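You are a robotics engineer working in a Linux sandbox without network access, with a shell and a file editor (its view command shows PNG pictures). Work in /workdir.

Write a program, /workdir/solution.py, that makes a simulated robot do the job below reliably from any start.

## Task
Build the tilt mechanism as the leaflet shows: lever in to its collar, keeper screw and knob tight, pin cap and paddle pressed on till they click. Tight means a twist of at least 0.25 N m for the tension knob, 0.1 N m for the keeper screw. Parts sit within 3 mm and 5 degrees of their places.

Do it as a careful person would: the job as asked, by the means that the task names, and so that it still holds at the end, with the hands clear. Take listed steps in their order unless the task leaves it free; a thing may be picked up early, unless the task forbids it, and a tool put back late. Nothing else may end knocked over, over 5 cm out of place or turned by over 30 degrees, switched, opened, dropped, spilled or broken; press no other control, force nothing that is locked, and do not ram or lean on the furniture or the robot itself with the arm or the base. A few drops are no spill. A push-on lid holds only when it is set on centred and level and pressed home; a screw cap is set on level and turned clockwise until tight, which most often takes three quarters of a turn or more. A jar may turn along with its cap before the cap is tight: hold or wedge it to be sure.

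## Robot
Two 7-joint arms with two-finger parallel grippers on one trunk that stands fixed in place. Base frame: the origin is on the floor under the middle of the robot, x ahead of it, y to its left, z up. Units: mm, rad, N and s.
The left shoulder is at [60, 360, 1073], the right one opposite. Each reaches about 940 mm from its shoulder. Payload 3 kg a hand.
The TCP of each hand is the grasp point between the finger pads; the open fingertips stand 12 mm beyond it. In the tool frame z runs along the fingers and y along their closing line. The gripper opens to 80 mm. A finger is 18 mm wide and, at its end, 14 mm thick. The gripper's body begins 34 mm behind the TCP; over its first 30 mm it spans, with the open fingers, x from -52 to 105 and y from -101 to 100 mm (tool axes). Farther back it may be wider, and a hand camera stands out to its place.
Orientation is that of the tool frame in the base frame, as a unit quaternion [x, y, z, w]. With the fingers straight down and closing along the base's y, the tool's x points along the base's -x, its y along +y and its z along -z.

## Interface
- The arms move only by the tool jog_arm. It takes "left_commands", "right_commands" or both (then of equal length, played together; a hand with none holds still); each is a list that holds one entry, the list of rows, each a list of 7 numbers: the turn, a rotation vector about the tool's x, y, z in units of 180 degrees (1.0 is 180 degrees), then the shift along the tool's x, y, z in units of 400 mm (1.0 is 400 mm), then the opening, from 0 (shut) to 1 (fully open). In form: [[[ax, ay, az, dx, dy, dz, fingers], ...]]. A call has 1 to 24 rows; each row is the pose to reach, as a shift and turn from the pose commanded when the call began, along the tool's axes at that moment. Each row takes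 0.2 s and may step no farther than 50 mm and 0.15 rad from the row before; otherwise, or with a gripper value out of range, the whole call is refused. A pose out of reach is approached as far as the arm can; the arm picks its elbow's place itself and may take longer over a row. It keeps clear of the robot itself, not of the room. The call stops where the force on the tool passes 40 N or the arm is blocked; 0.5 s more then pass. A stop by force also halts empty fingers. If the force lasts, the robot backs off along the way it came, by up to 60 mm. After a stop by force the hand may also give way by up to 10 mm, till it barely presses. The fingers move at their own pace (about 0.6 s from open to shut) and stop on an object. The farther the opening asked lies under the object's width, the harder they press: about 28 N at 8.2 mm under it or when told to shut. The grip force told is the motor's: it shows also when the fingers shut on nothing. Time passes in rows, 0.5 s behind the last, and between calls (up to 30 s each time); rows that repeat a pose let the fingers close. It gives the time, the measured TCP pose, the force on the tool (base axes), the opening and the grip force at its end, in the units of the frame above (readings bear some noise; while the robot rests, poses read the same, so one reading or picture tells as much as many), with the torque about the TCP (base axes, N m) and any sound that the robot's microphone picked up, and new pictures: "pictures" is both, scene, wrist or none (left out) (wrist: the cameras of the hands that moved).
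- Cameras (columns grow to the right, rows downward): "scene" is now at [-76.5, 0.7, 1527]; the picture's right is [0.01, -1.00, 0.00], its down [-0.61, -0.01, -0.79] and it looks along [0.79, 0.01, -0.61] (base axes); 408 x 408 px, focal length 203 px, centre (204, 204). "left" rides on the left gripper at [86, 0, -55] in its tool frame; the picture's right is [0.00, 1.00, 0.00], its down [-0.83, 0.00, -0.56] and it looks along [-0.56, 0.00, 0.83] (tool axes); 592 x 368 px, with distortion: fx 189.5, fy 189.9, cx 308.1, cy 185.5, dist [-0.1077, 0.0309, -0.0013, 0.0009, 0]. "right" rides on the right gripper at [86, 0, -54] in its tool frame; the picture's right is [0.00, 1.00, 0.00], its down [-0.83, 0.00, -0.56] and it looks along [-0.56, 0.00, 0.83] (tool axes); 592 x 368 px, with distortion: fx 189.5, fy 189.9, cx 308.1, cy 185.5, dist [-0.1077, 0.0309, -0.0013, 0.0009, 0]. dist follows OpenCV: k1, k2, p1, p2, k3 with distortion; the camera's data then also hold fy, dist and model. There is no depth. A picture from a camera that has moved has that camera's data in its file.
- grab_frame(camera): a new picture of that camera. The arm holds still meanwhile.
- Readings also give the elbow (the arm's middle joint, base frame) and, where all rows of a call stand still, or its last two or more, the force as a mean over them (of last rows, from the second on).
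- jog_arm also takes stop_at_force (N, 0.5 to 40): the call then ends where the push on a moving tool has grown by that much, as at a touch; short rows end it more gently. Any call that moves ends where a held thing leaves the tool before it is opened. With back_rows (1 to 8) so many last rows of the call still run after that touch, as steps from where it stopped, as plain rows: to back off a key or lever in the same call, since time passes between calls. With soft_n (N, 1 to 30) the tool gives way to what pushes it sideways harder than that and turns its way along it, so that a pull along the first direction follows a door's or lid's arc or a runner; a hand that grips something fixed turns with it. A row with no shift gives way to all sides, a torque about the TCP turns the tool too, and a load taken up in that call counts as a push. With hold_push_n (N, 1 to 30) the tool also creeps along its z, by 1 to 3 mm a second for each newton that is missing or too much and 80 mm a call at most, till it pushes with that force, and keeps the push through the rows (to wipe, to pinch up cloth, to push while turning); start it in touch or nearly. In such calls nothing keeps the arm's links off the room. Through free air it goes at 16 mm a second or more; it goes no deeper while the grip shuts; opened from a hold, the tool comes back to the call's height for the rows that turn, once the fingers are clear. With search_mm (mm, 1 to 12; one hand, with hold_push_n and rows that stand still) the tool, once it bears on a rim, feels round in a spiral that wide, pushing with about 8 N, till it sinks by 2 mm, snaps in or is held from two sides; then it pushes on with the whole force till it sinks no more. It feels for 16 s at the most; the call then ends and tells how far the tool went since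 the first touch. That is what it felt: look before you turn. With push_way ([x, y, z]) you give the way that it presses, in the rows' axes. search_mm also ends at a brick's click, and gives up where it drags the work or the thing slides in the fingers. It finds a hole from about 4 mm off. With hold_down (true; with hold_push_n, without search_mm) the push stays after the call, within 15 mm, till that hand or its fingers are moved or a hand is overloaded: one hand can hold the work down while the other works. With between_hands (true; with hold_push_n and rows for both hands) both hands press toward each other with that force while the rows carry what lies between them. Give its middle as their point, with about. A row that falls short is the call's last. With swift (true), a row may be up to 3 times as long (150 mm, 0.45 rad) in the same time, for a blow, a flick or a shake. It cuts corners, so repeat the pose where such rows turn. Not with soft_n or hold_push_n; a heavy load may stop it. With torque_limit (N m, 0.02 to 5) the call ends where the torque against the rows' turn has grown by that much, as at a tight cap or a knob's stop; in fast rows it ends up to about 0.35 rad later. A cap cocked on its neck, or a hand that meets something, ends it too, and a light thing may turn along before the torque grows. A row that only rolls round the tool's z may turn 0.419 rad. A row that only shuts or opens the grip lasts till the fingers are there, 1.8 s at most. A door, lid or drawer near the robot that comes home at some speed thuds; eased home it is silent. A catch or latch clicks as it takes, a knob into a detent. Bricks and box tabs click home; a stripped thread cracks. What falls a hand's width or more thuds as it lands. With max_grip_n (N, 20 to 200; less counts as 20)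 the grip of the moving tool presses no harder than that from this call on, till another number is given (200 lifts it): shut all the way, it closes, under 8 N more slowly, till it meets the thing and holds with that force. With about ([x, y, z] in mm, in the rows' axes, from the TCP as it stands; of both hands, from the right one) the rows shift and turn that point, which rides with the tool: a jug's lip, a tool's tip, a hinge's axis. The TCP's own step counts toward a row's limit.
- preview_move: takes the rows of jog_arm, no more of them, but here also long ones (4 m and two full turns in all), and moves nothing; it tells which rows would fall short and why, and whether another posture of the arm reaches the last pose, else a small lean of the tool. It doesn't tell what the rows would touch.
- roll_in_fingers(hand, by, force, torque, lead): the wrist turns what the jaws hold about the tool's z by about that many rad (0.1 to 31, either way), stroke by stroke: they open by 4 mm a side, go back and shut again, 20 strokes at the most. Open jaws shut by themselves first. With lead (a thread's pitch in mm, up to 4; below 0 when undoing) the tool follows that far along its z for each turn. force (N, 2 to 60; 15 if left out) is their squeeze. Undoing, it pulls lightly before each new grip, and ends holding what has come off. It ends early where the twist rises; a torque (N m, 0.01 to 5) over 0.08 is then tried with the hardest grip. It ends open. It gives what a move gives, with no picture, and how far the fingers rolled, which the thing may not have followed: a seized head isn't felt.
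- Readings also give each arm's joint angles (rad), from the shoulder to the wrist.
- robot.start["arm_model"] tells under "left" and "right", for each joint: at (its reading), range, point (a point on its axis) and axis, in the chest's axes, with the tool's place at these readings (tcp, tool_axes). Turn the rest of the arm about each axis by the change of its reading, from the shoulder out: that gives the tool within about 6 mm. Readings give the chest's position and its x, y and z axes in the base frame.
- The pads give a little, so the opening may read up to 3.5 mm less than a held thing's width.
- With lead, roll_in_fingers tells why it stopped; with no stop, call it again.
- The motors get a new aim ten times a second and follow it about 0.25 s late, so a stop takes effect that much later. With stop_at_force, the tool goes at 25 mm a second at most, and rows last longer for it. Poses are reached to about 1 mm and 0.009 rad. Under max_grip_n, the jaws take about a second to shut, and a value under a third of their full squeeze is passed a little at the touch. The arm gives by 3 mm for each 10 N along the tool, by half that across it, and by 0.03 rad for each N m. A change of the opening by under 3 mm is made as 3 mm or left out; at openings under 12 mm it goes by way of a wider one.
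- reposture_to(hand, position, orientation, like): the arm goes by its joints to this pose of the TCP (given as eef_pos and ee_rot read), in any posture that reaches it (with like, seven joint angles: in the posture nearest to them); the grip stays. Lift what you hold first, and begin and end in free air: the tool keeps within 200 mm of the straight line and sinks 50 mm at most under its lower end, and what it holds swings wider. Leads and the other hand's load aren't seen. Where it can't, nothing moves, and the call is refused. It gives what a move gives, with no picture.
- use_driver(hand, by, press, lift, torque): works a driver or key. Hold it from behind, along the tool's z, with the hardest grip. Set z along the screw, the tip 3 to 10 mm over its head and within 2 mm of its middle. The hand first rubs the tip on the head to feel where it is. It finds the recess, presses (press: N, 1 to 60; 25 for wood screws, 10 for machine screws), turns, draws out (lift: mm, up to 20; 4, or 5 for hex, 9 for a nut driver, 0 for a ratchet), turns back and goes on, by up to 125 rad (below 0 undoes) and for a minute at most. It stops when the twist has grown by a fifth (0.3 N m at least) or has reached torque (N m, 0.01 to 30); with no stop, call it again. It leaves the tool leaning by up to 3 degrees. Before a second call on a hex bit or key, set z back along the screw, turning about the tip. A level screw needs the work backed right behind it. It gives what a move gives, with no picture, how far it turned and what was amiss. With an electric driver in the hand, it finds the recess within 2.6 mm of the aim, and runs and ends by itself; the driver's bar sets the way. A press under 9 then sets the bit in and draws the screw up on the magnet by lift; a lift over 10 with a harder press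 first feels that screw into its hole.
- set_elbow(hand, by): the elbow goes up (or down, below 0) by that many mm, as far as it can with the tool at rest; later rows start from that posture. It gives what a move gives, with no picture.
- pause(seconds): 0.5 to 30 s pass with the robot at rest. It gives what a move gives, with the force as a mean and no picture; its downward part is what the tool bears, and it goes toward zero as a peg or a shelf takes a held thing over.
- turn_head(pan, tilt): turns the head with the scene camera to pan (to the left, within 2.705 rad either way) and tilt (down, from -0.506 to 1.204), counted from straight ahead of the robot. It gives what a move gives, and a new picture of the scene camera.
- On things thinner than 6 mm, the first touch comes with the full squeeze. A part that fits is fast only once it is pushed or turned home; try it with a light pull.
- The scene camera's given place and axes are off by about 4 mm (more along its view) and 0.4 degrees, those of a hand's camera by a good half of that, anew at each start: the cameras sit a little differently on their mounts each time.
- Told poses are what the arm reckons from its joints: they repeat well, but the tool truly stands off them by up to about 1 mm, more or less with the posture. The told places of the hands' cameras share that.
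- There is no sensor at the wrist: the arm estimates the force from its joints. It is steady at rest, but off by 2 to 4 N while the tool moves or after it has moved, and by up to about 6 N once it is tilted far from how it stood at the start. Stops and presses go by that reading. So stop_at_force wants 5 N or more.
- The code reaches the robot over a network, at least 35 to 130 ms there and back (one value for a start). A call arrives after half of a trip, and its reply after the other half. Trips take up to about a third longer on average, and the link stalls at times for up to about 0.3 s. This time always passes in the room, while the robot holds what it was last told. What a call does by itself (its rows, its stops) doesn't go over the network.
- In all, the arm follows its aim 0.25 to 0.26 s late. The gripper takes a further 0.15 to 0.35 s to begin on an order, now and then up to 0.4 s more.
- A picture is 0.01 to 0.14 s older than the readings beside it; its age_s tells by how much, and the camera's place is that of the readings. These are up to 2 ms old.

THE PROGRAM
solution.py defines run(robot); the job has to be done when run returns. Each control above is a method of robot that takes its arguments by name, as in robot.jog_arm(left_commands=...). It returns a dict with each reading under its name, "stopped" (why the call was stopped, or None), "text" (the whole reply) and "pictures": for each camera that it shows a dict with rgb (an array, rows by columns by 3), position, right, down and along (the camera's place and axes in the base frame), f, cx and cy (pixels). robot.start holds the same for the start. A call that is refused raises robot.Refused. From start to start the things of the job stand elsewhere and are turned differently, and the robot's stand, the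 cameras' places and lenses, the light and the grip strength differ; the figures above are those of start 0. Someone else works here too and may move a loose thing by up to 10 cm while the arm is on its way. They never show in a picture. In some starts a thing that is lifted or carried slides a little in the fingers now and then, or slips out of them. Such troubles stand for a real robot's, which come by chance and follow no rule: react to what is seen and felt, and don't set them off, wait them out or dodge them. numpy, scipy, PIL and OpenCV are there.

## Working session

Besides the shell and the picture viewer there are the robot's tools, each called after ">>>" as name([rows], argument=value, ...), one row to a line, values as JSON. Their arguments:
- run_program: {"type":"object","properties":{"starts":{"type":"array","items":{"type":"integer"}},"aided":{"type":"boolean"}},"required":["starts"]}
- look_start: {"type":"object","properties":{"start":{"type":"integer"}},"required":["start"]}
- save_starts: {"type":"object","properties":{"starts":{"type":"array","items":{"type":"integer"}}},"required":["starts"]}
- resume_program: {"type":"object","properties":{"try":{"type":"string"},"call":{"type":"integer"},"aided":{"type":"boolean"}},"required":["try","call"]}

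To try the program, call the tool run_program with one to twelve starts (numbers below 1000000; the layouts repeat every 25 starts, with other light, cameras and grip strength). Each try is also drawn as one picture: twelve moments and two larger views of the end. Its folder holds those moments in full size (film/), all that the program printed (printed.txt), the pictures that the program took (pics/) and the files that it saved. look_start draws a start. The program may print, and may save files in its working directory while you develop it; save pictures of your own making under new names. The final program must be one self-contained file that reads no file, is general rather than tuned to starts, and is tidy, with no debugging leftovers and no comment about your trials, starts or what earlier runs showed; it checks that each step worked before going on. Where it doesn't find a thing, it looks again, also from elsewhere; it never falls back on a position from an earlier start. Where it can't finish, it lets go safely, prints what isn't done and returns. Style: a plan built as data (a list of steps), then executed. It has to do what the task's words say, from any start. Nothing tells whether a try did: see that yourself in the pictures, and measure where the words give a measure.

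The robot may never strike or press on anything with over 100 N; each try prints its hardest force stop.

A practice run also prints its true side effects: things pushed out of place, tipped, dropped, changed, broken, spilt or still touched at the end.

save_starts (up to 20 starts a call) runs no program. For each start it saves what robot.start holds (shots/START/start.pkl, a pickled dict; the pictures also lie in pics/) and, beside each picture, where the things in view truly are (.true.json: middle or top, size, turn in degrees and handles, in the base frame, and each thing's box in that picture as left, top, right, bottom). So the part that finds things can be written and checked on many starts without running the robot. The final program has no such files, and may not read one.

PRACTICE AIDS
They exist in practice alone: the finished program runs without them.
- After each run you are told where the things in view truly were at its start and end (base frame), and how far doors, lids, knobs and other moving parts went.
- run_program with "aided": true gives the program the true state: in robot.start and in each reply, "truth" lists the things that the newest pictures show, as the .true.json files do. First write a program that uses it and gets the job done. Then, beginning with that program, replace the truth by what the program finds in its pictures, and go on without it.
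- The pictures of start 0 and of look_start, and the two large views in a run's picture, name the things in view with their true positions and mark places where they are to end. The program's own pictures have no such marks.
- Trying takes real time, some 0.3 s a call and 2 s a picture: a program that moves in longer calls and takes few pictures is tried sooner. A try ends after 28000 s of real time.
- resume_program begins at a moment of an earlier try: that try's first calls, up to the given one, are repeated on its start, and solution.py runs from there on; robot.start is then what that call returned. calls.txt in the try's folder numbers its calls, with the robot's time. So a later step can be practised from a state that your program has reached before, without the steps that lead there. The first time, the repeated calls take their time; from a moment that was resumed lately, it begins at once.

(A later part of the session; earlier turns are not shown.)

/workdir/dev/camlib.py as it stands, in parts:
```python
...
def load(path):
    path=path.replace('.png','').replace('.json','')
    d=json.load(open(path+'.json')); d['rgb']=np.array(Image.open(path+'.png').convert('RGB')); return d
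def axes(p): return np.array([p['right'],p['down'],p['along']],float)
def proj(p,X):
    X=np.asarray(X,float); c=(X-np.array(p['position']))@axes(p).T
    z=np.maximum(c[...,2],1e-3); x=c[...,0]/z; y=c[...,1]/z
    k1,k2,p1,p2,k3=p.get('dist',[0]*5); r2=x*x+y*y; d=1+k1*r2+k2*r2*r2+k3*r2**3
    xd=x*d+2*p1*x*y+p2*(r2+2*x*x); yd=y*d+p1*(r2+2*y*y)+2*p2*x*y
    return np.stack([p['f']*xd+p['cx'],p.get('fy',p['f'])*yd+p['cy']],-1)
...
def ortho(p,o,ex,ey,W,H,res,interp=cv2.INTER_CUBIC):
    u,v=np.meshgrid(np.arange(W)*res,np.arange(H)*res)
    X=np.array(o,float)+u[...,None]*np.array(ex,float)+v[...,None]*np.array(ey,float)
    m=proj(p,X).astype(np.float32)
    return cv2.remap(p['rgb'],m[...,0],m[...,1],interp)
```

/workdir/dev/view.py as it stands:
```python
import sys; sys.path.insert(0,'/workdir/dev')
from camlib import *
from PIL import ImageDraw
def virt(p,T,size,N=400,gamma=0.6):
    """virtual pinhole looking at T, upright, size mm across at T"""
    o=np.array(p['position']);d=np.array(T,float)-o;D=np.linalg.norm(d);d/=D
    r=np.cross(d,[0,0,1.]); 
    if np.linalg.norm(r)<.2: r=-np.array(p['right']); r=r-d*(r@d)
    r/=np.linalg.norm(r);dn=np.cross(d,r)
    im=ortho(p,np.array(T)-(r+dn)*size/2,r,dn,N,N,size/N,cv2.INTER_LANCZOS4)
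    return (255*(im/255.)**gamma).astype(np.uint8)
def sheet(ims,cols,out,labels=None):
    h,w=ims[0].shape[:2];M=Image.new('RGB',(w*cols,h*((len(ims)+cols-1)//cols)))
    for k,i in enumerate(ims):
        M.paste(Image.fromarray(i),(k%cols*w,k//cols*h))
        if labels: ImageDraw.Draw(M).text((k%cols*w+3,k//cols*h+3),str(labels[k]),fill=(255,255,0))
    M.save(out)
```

View /workdir/tmp/a.png

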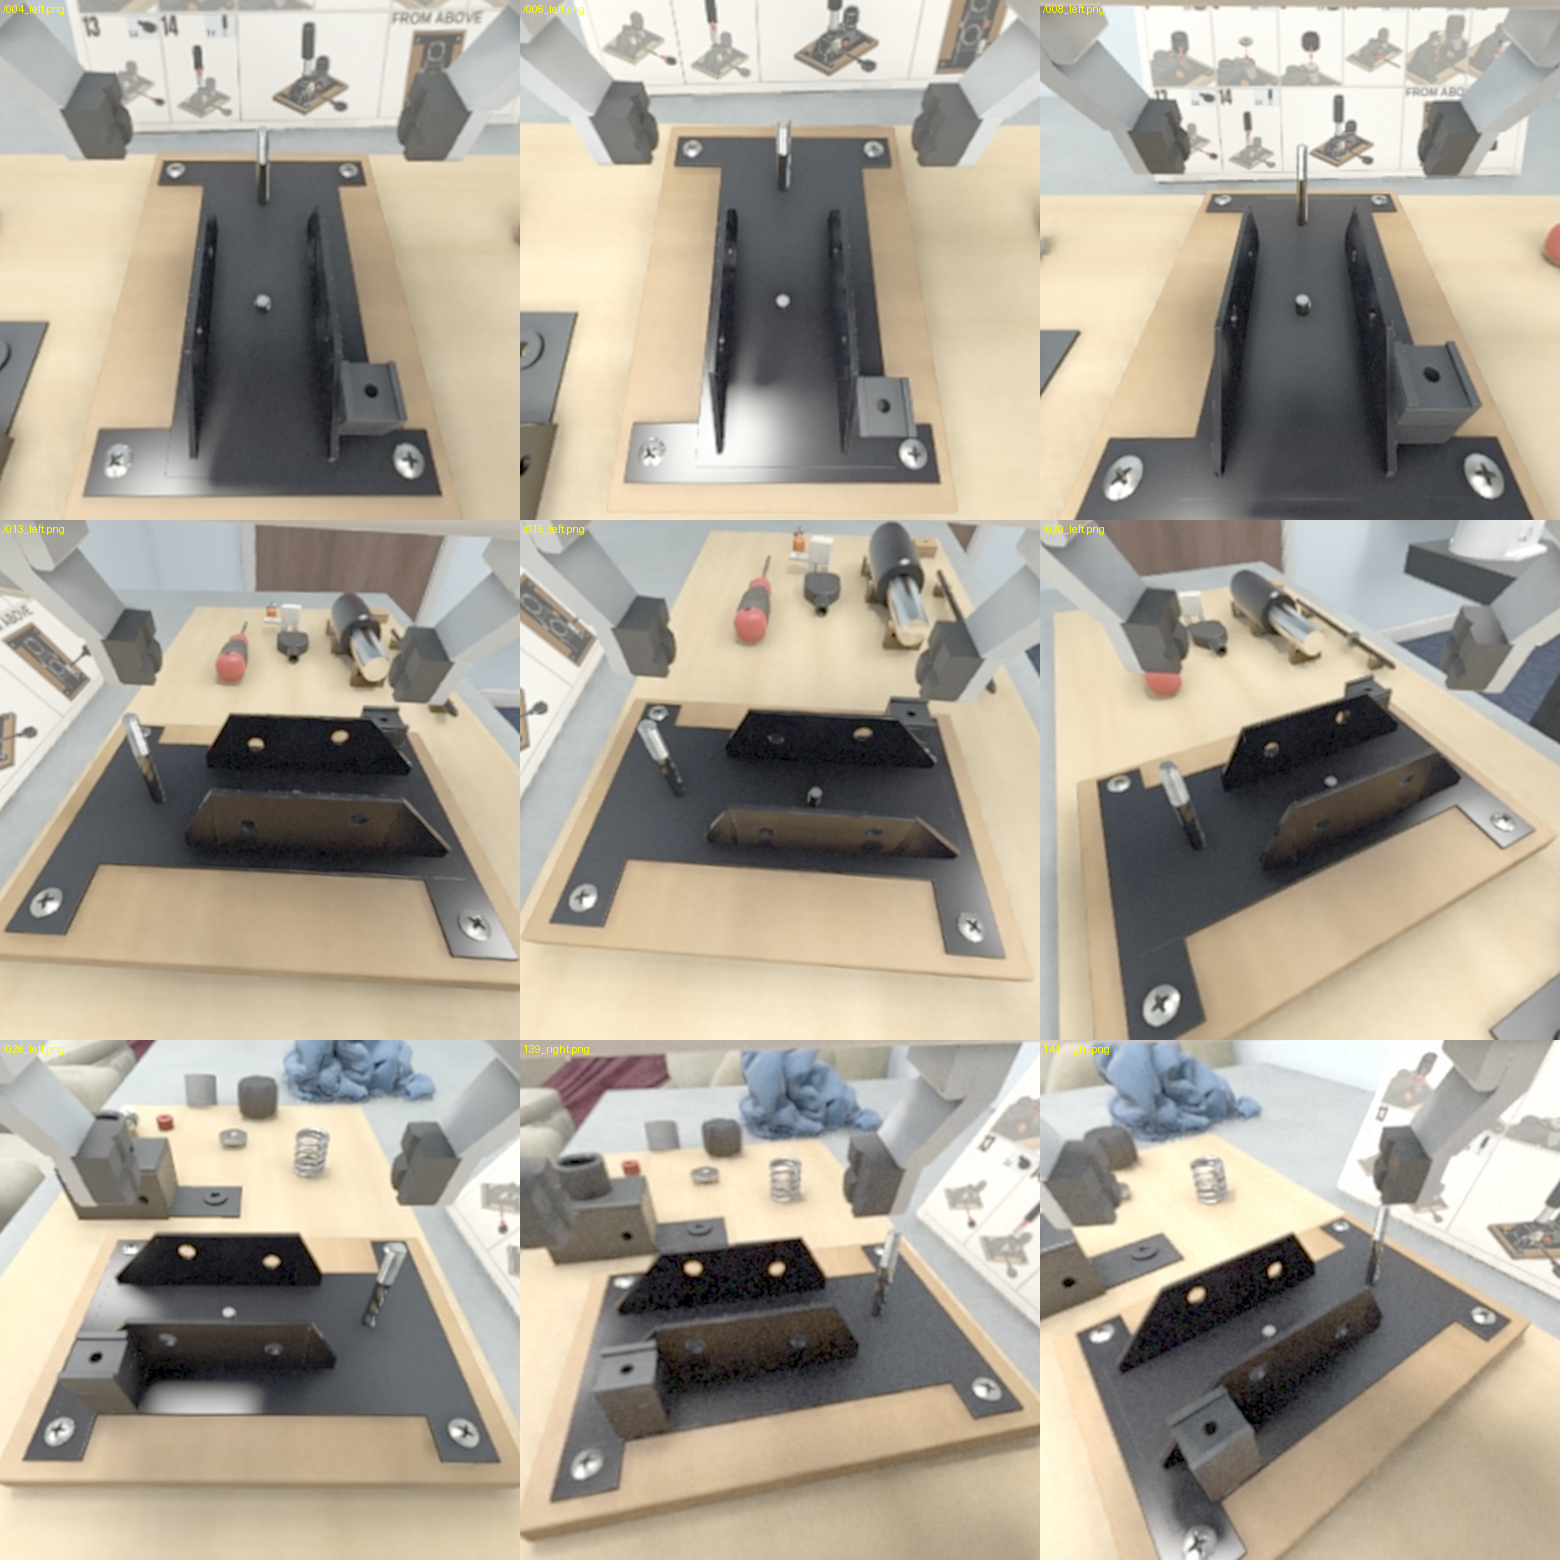

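```bash
cd /workdir; python3 - <<'E'
import sys,glob; sys.path.insert(0,'/workdir/dev')
from view import *
F=sorted(glob.glob('runs/005_start19/pics/*t.png'))[2:]
T=[([695,300,785],180),([841,361,770],80),([755,425,758],70),([784,514,770],90),([701,560,765],90),([664,470,756],50),([626,421,763],120)]
ims=[];lab=[]
for k,(t,s) in enumerate(T):
    for j in range(3):
        f=F[11+3*k+j]; ims.append(virt(load(f),t,s,260,0.7)); lab.append(f[-12:-4])
sheet(ims,6,'tmp/a.png',lab)
T=[([621,-50,763],180),([621,-140,763],180),([682,-120,780],220),([763,-149,760],110),([779,-214,770],80),([795,-282,757],45),([835,-150,764],230),([640,-280,760],200)]
ims=[];lab=[]
for k,(t,s) in enumerate(T):
    for j in range(3):
        f=F[32+3*k+j]; ims.append(virt(load(f),t,s,260,0.8)); lab.append(f[-13:-4])
sheet(ims,6,'tmp/b.png',lab)
E
```

```text
(no output)
```

View /workdir/tmp/a.png

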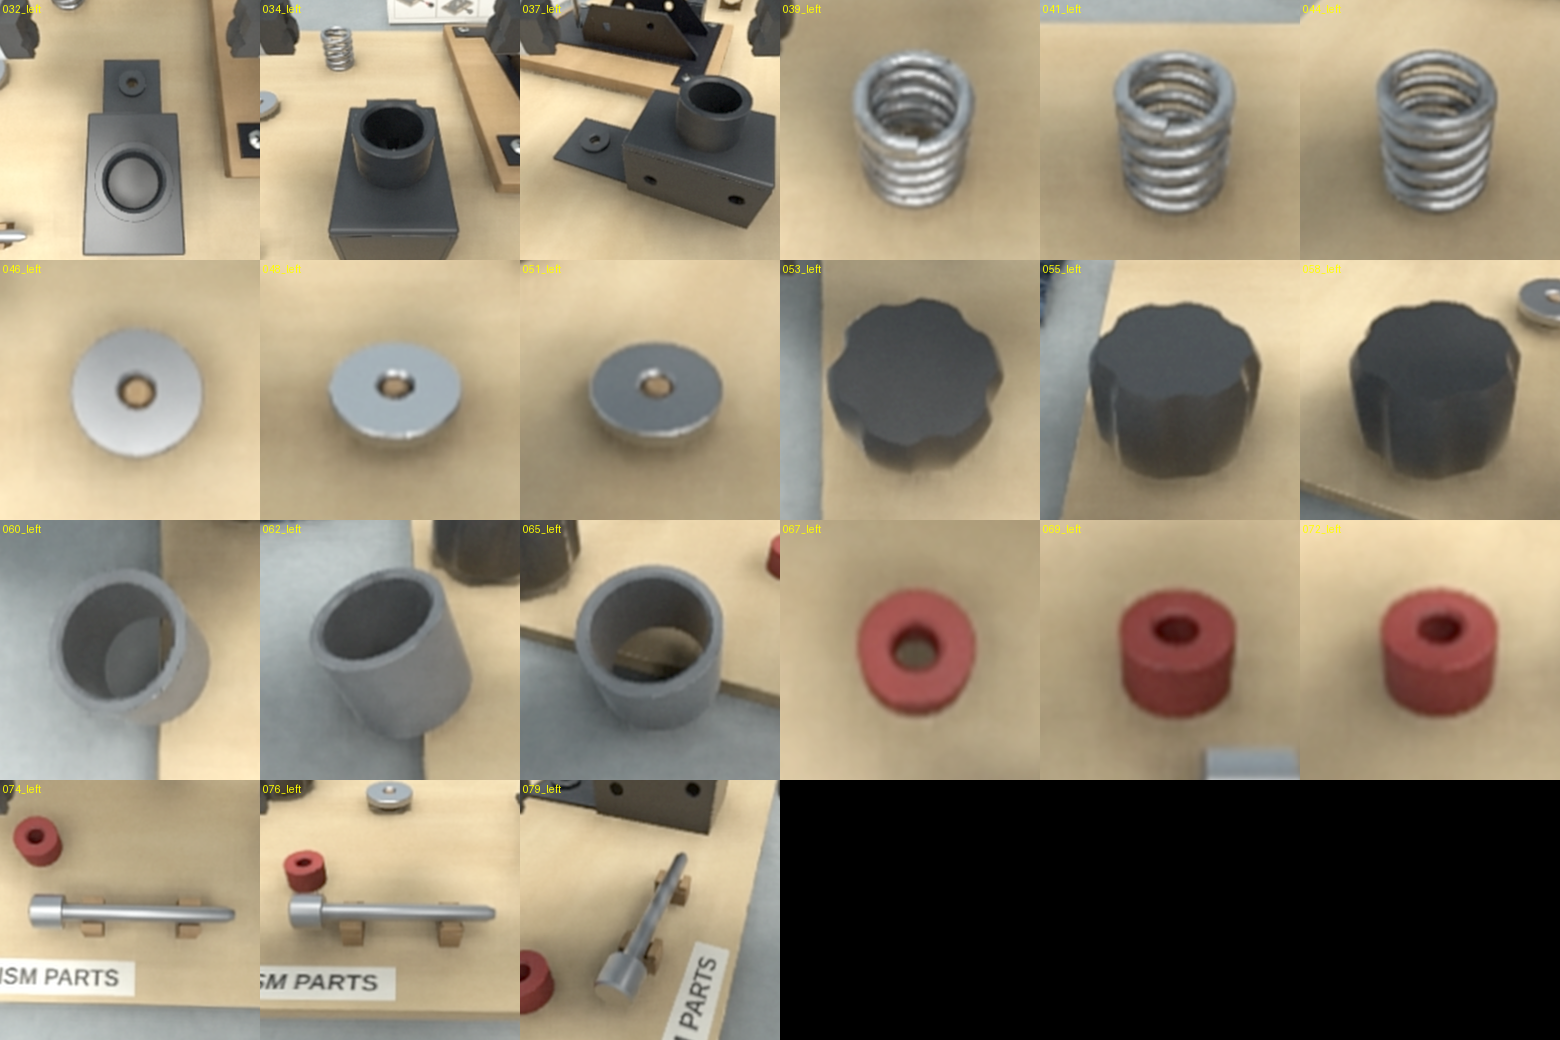

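View /workdir/tmp/b.png

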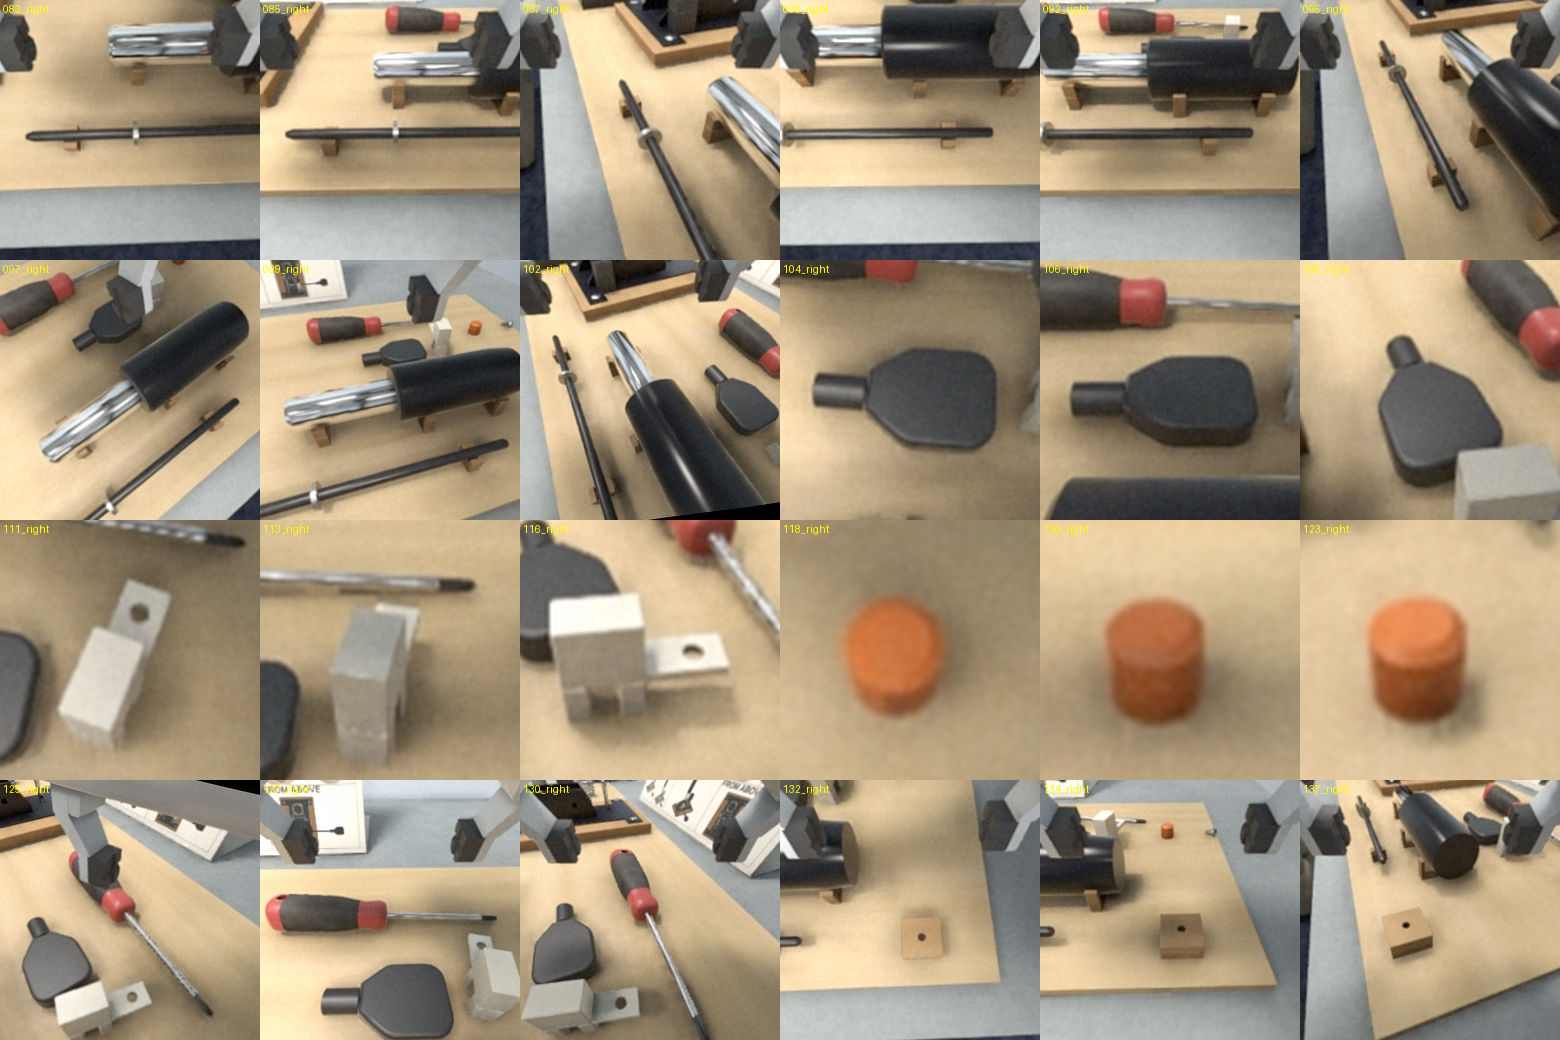

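```bash
cd /workdir
python3 - <<'E'
import sys,glob; sys.path.insert(0,'/workdir/dev')
from view import *
ims=[]
for s in range(20):
    L=load(f'shots/{s}/pics/000_left');R=load(f'shots/{s}/pics/000_right')
    W,H,res=390,180,3.2
    a=ortho(L,[1040,680,755],[0,-1,0],[-1,0,0],W,H,res);b=ortho(R,[1040,680,755],[0,-1,0],[-1,0,0],W,H,res)
    a[:,W//2:]=b[:,W//2:]
    ims.append(a)
sheet(ims,4,'tmp/a.png',list(range(20)))
E
```

```text
(no output)
```

View /workdir/tmp/a.png

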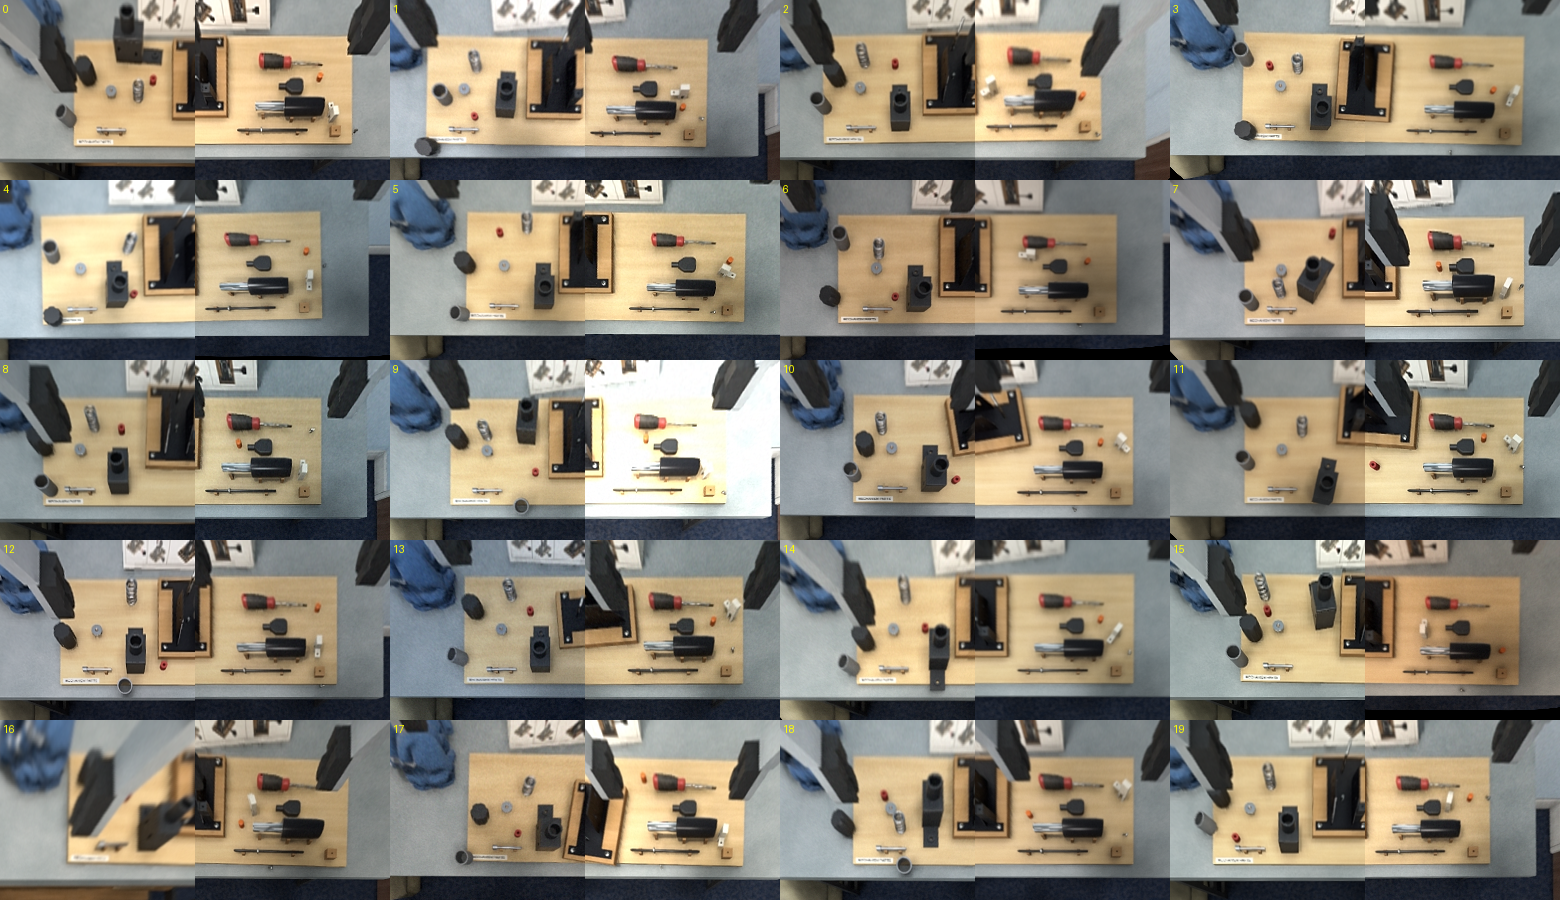

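```bash
cd /workdir; cat >> dev/view.py <<'E'
def grid(p,o,ex,ey,xr,yr,sc=4,gamma=0.55,step=10):
    """plane through o; ex to the right, ey up; ranges in mm"""
    o=np.array(o,float);ex=np.array(ex,float);ey=np.array(ey,float)
    W,H=int((xr[1]-xr[0])*sc),int((yr[1]-yr[0])*sc)
    im=ortho(p,o+ex*xr[0]+ey*yr[1],ex,-ey,W,H,1/sc,cv2.INTER_LANCZOS4)
    im=(255*(im/255.)**gamma).astype(np.uint8); I=Image.fromarray(im); d=ImageDraw.Draw(I)
    for x in range(int(np.ceil(xr[0]/step))*step,int(xr[1])+1,step):
        X=(x-xr[0])*sc
        if x%(2*step)==0: d.text((X-6,H-12),str(x),fill=(255,255,0))
        for y in range(int(np.ceil(yr[0]/step))*step,int(yr[1])+1,step):
            Y=(yr[1]-y)*sc; d.rectangle((X-.5,Y-.5,X+.5,Y+.5),fill=(0,255,0))
    for y in range(int(np.ceil(yr[0]/step))*step,int(yr[1])+1,step): d.text((1,(yr[1]-y)*sc-5),str(y),fill=(255,255,0))
    return np.array(I)
def stack(ims,out,cols=1):
    h=max(i.shape[0] for i in ims);w=max(i.shape[1] for i in ims)
    sheet([np.pad(i,((0,h-i.shape[0]),(0,w-i.shape[1]),(0,0))) for i in ims],cols,out)
E
python3 - <<'E'
import sys,glob; sys.path.insert(0,'/workdir/dev')
from view import *
P=lambda n: load(glob.glob(f'runs/005_start19/pics/{n:03d}_*.png')[0])
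# screws -> height of sheet
def blob(p,X):
    u=proj(p,X); g=p['rgb'].mean(2); x,y=np.round(u).astype(int); r=int(11*190/np.linalg.norm(np.array(X)-p['position']))+2
    if y-r<0 or y+r>300 or x-r<0 or x+r>590: return None
    w=g[y-r:y+r+1,x-r:x+r+1]; return u
ims=[grid(P(26),[790,140,766],[1,0,0],[0,1,0],(-135,135),(-95,95),3,0.7)]
ims+=[grid(P(6),[790,140,766],[1,0,0],[0,1,0],(-135,135),(-95,95),3,0.7)]
ims+=[grid(P(13),[790,140+32,749],[1,0,0],[0,0,1],(-135,135),(-10,90),3,0.45)]
ims+=[grid(P(139),[790,140-32,749],[1,0,0],[0,0,1],(-135,135),(-10,90),3,0.45)]
a=np.vstack([np.hstack(ims[:2]),np.hstack(ims[2:])]); Image.fromarray(a).save('tmp/a.png')
E
```

```text
(no output)
```

View /workdir/tmp/a.png

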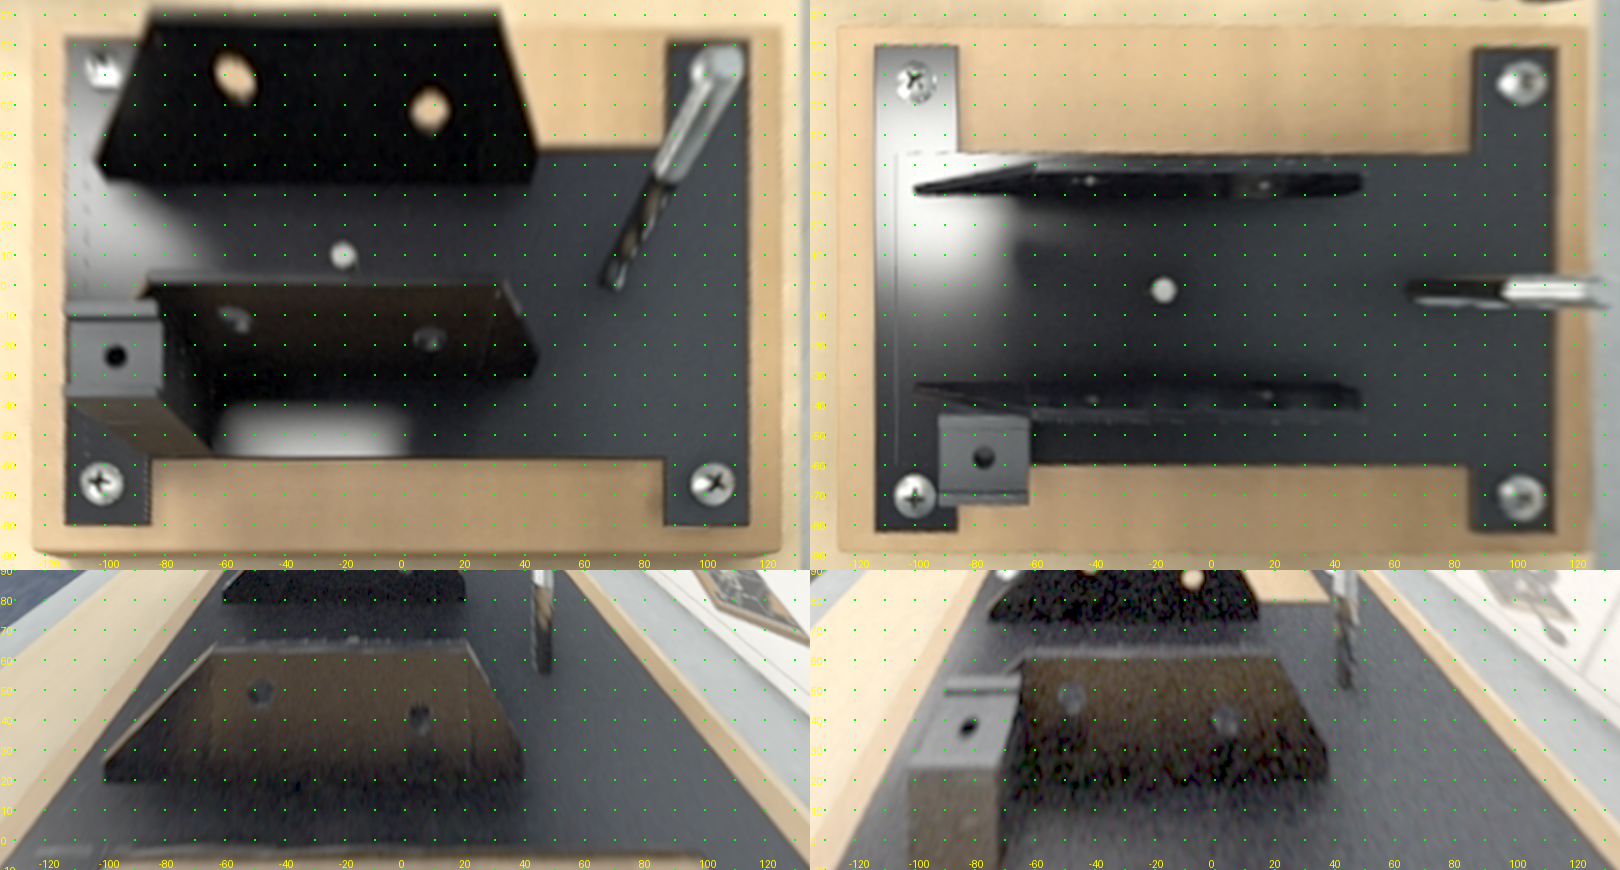

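```bash
cd /workdir; mkdir -p src; cat > dev/fitlib.py <<'E'
import numpy as np, cv2, sys
sys.path.insert(0,'/workdir/dev')
from camlib import *
from scipy.spatial.transform import Rotation as Rot
def rv(v): return cv2.Rodrigues(np.asarray(v,float))[0]
def unit(v): v=np.asarray(v,float); return v/np.linalg.norm(v,axis=-1,keepdims=True)
def basis(n):
    n=unit(n); a=unit(np.cross(n,[0,0,1.] if abs(n[2])<.9 else [1.,0,0])); return a,np.cross(n,a),n
class Shape:
    def __init__(s,step=4): s.step=step; s.solids=[]; s.P=[]; s.T=[]; s.rods=[]
    def line(s,a,b):
        a,b=np.array(a,float),np.array(b,float);L=np.linalg.norm(b-a); n=int(L/s.step+.371)
        if n: s.P.append(a+(b-a)*((np.arange(n)+.5)/n)[:,None]); s.T.append(np.tile((b-a)/L,(n,1)))
    def ring(s,c,n,r):
        a,b,n=basis(n); k=max(12,int(2*np.pi*r/s.step)//4*4); t=np.arange(k)[:,None]*2*np.pi/k
        s.P.append(np.array(c,float)+r*(a*np.cos(t)+b*np.sin(t))); s.T.append(b*np.cos(t)-a*np.sin(t))
    def prism(s,poly,lo,hi,order=(0,1,2),edges=True):
        poly=np.array(poly,float); E=np.eye(3)[list(order)]
        f=lambda z: np.c_[poly,np.full(len(poly),z)]@E
        A,B=f(lo),f(hi); c=(A.mean(0)+B.mean(0))/2
        N=np.cross(np.roll(A,-1,0)-A,E[2]); N=unit(N); N*=np.sign(((A-c)*N).sum(1))[:,None]
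        s.solids.append((np.vstack([N,E[2],-E[2]]),np.r_[(N*A).sum(1),hi,-lo]))
        if edges:
            for i in range(len(A)): s.line(A[i-1],A[i]); s.line(B[i-1],B[i]); s.line(A[i],B[i])
    def box(s,x,y,z,edges=True): s.prism([(x[0],y[0]),(x[1],y[0]),(x[1],y[1]),(x[0],y[1])],z[0],z[1],edges=edges)
    def rod(s,a,b,r,r2=None,ends=(1,1)):
        a,b=np.array(a,float),np.array(b,float); u,v,n=basis(b-a); r2=r if r2 is None else r2
        t=np.arange(12)[:,None]*np.pi/6; N=u*np.cos(t)+v*np.sin(t)
        s.solids.append((np.vstack([N,n,-n]),np.r_[N@a+min(r,r2)*.96,n@b,-n@a]))
        s.rods.append((a,b,r,r2))
        if ends[0]: s.ring(a,n,r)
        if ends[1]: s.ring(b,n,r2)
    def samples(s,eye):
        P,T=list(s.P),list(s.T)
        for a,b,r,r2 in s.rods:
            L=np.linalg.norm(b-a); n=(b-a)/L; e=eye-a; e=e-n*(e@n); d=np.linalg.norm(e); e/=d; w=np.cross(n,e)
            k=int(L/s.step+.371); c=min(r/d,1)
            if not k: continue
            f=((np.arange(k)+.5)/k)[:,None]
            for sg in(1,-1):
                o=e*c+sg*w*np.sqrt(1-c*c); P.append(a+(b-a)*f+o*(r+(r2-r)*f)); T.append(np.tile(unit(b-a+o*(r2-r)),(k,1)))
        return np.vstack(P),np.vstack(T)
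    def hides(s,P,eye,eps=.15):
        D=eye-P; hid=np.zeros(len(P),bool)
        for N,b in s.solids:
            num=b-eps-P@N.T; den=D@N.T; den[np.abs(den)<1e-9]=1e-9; t=num/den
            t0=np.maximum(np.where(den<0,t,-1e9).max(1),0); t1=np.minimum(np.where(den>0,t,1e9).min(1),1)
            hid|=t0<t1
        return hid
GM=np.zeros((368,592),np.uint8)
cv2.fillPoly(GM,[np.array([[0,320],[110,320],[185,262],[192,230],[240,230],[240,295],[200,335],[420,335],[372,295],[372,230],[420,230],[425,262],[500,320],[592,320],[592,368],[0,368]])],1)
GM=cv2.dilate(GM,np.ones((5,5)))
def corrected(p,c):
    A=axes(p); q=dict(p); q['position']=np.array(p['position'])+c[:3]@A; B=rv(c[3:6]/1000)@A
    q['right'],q['down'],q['along']=B
    if len(c)>6: q['f']=p['f']*(1+c[6]/1000); q['fy']=p['fy']*(1+c[6]/1000)
    return q
def search(p,uv,n,reach,mask=GM):
    if 'img' not in p: p['img']=cv2.GaussianBlur(p['rgb'].astype(np.float32),(0,0),.6)
    k=np.arange(-reach-1,reach+1.01,.5); t=np.c_[-n[:,1],n[:,0]]; pr=0
    for o in(-1,0,1):
        m=((uv+o*t)[:,None]+n[:,None]*k[None,:,None]).astype(np.float32); pr=pr+cv2.remap(p['img'],m[...,0],m[...,1],cv2.INTER_CUBIC)/3
    g=np.linalg.norm(pr[:,2:]-pr[:,:-2],axis=2); k=k[1:-1]
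    pk=(g[:,1:-1]>g[:,:-2])&(g[:,1:-1]>=g[:,2:])
    sc=np.where(pk,np.sqrt(g[:,1:-1])*np.exp(-.5*(k[1:-1]/reach*1.3)**2),0); j=sc.argmax(1)+1; i=np.arange(len(j))
    a,b,c=g[i,j-1],g[i,j],g[i,j+1]; off=k[j]+.25*(a-c)/np.minimum(a-2*b+c,-1e-6)
    w=np.clip((b-5)/20,0,1)*(sc.max(1)>0)
    x,y=np.round(uv).astype(int).T; ins=(x>4)&(x<587)&(y>4)&(y<363)
    w*=ins&(mask[np.clip(y,0,367),np.clip(x,0,591)]==0)
    return np.clip(off,-reach-1,reach+1),w
def fit(build,par,free,pics,cams,freecam=(),sched=(4,3,3,2,2,1.5,1.5),prior=3.,cprior=(2,2,2,4,4,4,5)):
    """build(par)->(shape,R,t); pics list of (pic,hand)"""
    par=dict(par); p0=dict(par); nc=len(next(iter(cams.values())))
    for reach in sched:
        sh,R,t=build(par); alts=[build({**par,k:par[k]+1e-3}) for k in free]
        n=len(free)+nc*len(freecam); JJ=[];rr=[];ww=[]
        for p,h in pics:
            q=corrected(p,cams[h]); eye=(q['position']-t)@R
            P,T=sh.samples(eye); vis=~sh.hides(P,eye); X=P@R.T+t
            c=(X-q['position'])@axes(q).T; vis&=(c[:,2]>20)&(np.hypot(c[:,0],c[:,1])<1.9*c[:,2])
            if vis.sum()<3: continue
            X=X[vis]; uv=proj(q,X); d=proj(q,X+T[vis]@R.T*.1)-uv; d=unit(d+1e-12); nn=np.c_[-d[:,1],d[:,0]]
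            off,w=search(p,uv,nn,reach); J=np.zeros((len(X),n))
            for i,(s2,R2,t2) in enumerate(alts):
                X2=(s2.samples((q['position']-t2)@R2)[0]@R2.T+t2)
                if len(X2)==len(vis): J[:,i]=((proj(q,X2[vis])-uv)*nn).sum(1)/1e-3
            if h in freecam:
                for i in range(nc):
                    c=cams[h].copy(); c[i]+=1e-3; J[:,len(free)+nc*freecam.index(h)+i]=((proj(corrected(p,c),X)-uv)*nn).sum(1)/1e-3
            JJ.append(J);rr.append(off);ww.append(w)
        J,r,w=np.vstack(JJ),np.concatenate(rr),np.concatenate(ww)
        L=np.r_[[1/prior**2]*len(free),np.tile(1/np.array(cprior[:nc])**2.,len(freecam))]
        x0=np.r_[[par[k]-p0[k] for k in free],np.concatenate([cams[h] for h in freecam]+[[]])]
        dx=np.zeros(n)
        for it in range(6):
            W=w/(1+((r-J@dx)/(reach*.25))**2)**2
            H=J.T@(J*W[:,None])+np.diag(L); dx=np.linalg.solve(H,J.T@(W*r)-L*x0)
        for k,d in zip(free,dx): par[k]+=d
        for i,h in enumerate(freecam): cams[h]=cams[h]+dx[len(free)+nc*i:len(free)+nc*(i+1)]
    sd=np.sqrt(np.diag(np.linalg.inv(H)))
    print('rms',np.sqrt((W*(r-J@dx)**2).sum()/W.sum()).round(2),'inl',(W.sum()/len(W)).round(2),' '.join(f'{k}={par[k]:.1f}'+(f'({s:.1f})' if s>.25 else '') for k,s in zip(free,sd)))
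    return par
def overlay(p,sh,R,t,size,N=400,gamma=.6,centre=None):
    from view import virt
    T=np.array(t if centre is None else centre,float); im=virt(p,T,size,N,gamma).copy()
    o=np.array(p['position']);d=T-o;D=np.linalg.norm(d);d/=D
    r=np.cross(d,[0,0,1.])
    if np.linalg.norm(r)<.2: r=-np.array(p['right']); r=r-d*(r@d)
    r/=np.linalg.norm(r);dn=np.cross(d,r)
    eye=(o-t)@R;P,_=sh.samples(eye);X=P[~sh.hides(P,eye)]@R.T+t-o
    for x,y in np.round(np.c_[X@r,X@dn]*D/(X@d)[:,None]*N/size+N/2).astype(int):
        if 0<=x<N-1 and 0<=y<N-1: im[y:y+2,x:x+2]=(0,255,0)
    return im
E
cat > dev/m_plate.py <<'E'
import sys,glob,pickle; sys.path.insert(0,'/workdir/dev')
from fitlib import *
from view import sheet
class D(dict): __getattr__=dict.__getitem__
def build(p):
    p=D(p); s=Shape(3)
    s.box((-p.bl,p.bl),(-p.bw,p.bw),(0,p.bh))
    h=p.sh
    out=[(-p.sl,-p.sw),(-p.si,-p.sw),(-p.si,-p.wr),(p.si,-p.wr),(p.si,-p.sw),(p.sl,-p.sw),(p.sl,p.sw),(p.si,p.sw),(p.si,p.wl),(-p.si,p.wl),(-p.si,p.sw),(-p.sl,p.sw)]
    for i in range(12): s.line((*out[i-1],h),(*out[i],h))
    for a in(1,-1):
        for b in(1,-1): s.ring((a*p.scu,b*p.scv,p.scz),(0,0,1),p.scr)
        lo,hi=sorted((a*p.ci,a*p.co))
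        s.prism([(p.c0,h),(p.c3,h),(p.c3,p.cz3),(p.c2,p.ct),(p.c1,p.ct),(p.c0,p.cz0)],lo,hi,(0,2,1))
        for v in(lo,hi):
            s.ring((p.pu,v,p.pz),(0,1,0),p.pr); s.ring((p.lu,v,p.lz),(0,1,0),p.lr)
    s.rod((p.pegu,0,h),(p.pegu,0,p.pegz),p.pegr)
    s.rod((p.stu,0,h),(p.stu,0,p.stz),p.str)
    s.box((p.p0,p.p1),(p.pv0,p.pv1),(h,p.ptz))
    s.box((p.p0,p.p1),(p.pv0,p.pv0+p.rw),(p.ptz,p.rz)); s.box((p.p0,p.p1),(p.pv1-p.rw,p.pv1),(p.ptz,p.rz))
    s.ring((p.hu,p.hv,p.ptz),(0,0,1),p.hr)
    return s,rv([0,0,np.radians(p.yaw)]),np.array([p.x,p.y,p.z])
par=dict(x=790,y=140,z=749,yaw=0,bl=125,bw=88,bh=15,sh=18,sl=113,sw=80,si=85,wr=58,wl=45,scu=100,scv=68,scz=19,scr=7,ci=30,co=34,c0=-100,c1=-64,c2=21,c3=40,cz0=25,cz3=28,ct=62,pu=5,pz=40,pr=4.5,lu=-48,lz=48,lr=4.5,pegu=-20,pegz=28,pegr=4,stu=68,stz=82,str=4,p0=-87,p1=-64,pv0=-57,pv1=-34,ptz=58,rw=3,rz=61,hu=-76,hv=-45,hr=2.5)
P=lambda n: (lambda f:(load(f),'left' if 'left' in f else 'right'))(glob.glob(f'runs/005_start19/pics/{n:03d}_*.png')[0])
if __name__=='__main__':
    pics=[P(n) for n in (4,6,8,10,13,15,17,20,24,26,28,139,141,143)]
    cams={'left':np.zeros(7),'right':np.zeros(7)}
    par=fit(build,par,'x y z yaw bh sh sl sw si wr wl scu scv scz scr'.split(),pics,cams,['left','right'],(4,3,2,2))
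    print({k:v.round(2) for k,v in cams.items()})
    par=fit(build,par,[k for k in par if k not in('bl','bw')],pics,cams,['left','right'],(4,3,3,2,2,1.5,1.5,1,1))
    print({k:v.round(2) for k,v in cams.items()})
    pickle.dump((par,cams),open('tmp/plate.pkl','wb'))
    sheet([overlay(corrected(pics[i][0],cams[pics[i][1]]),*build(par),230,520,.5,[770,130,790]) for i in(1,2,4,9,11,12)],3,'tmp/a.png')
E
time python3 dev/m_plate.py
```

```text
rms 0.24 inl 0.34 x=789.9 y=139.8 z=751.1 yaw=0.2 bh=15.5 sh=17.8 sl=112.5 sw=80.4 si=83.8 wr=58.4 wl=45.2 scu=98.4 scv=67.2 scz=20.9 scr=6.6
{'left': array([ 0.78,  0.5 ,  0.2 ,  0.24, -0.98,  3.88, -0.54]), 'right': array([-3.07,  1.07, -3.14,  3.51, -3.63, -6.15, -4.92])}
rms 0.14 inl 0.27 x=789.9 y=139.8 z=751.7(0.4) yaw=0.1 bh=14.7(0.4) sh=17.2(0.3) sl=112.5 sw=80.3 si=83.7 wr=58.3 wl=45.3 scu=98.4 scv=67.2 scz=20.1(0.4) scr=6.6 ci=30.3 co=33.0 c0=-98.2 c1=-62.5 c2=21.8 c3=39.8(0.3) cz0=25.5(0.5) cz3=29.6(0.8) ct=62.0(0.4) pu=5.7(0.3) pz=40.5(0.5) pr=4.8 lu=-46.4 lz=49.2(0.4) lr=4.1 pegu=-20.3 pegz=28.4(0.4) pegr=3.1 stu=66.4 stz=82.1(0.5) str=3.0 p0=-87.3 p1=-63.5 pv0=-57.0 pv1=-33.2 ptz=55.6(0.4) rw=3.2 rz=55.6(0.4) hu=-75.8(0.3) hv=-44.4(0.3) hr=2.7
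{'left': array([ 0.98,  0.37,  0.32,  0.4 , -0.21,  3.78, -0.26]), 'right': array([-2.43,  0.57, -2.89,  4.9 , -1.77, -4.46, -4.5 ])}
real	0m6.113s
user	0m7.637s
sys	0m0.218s
```

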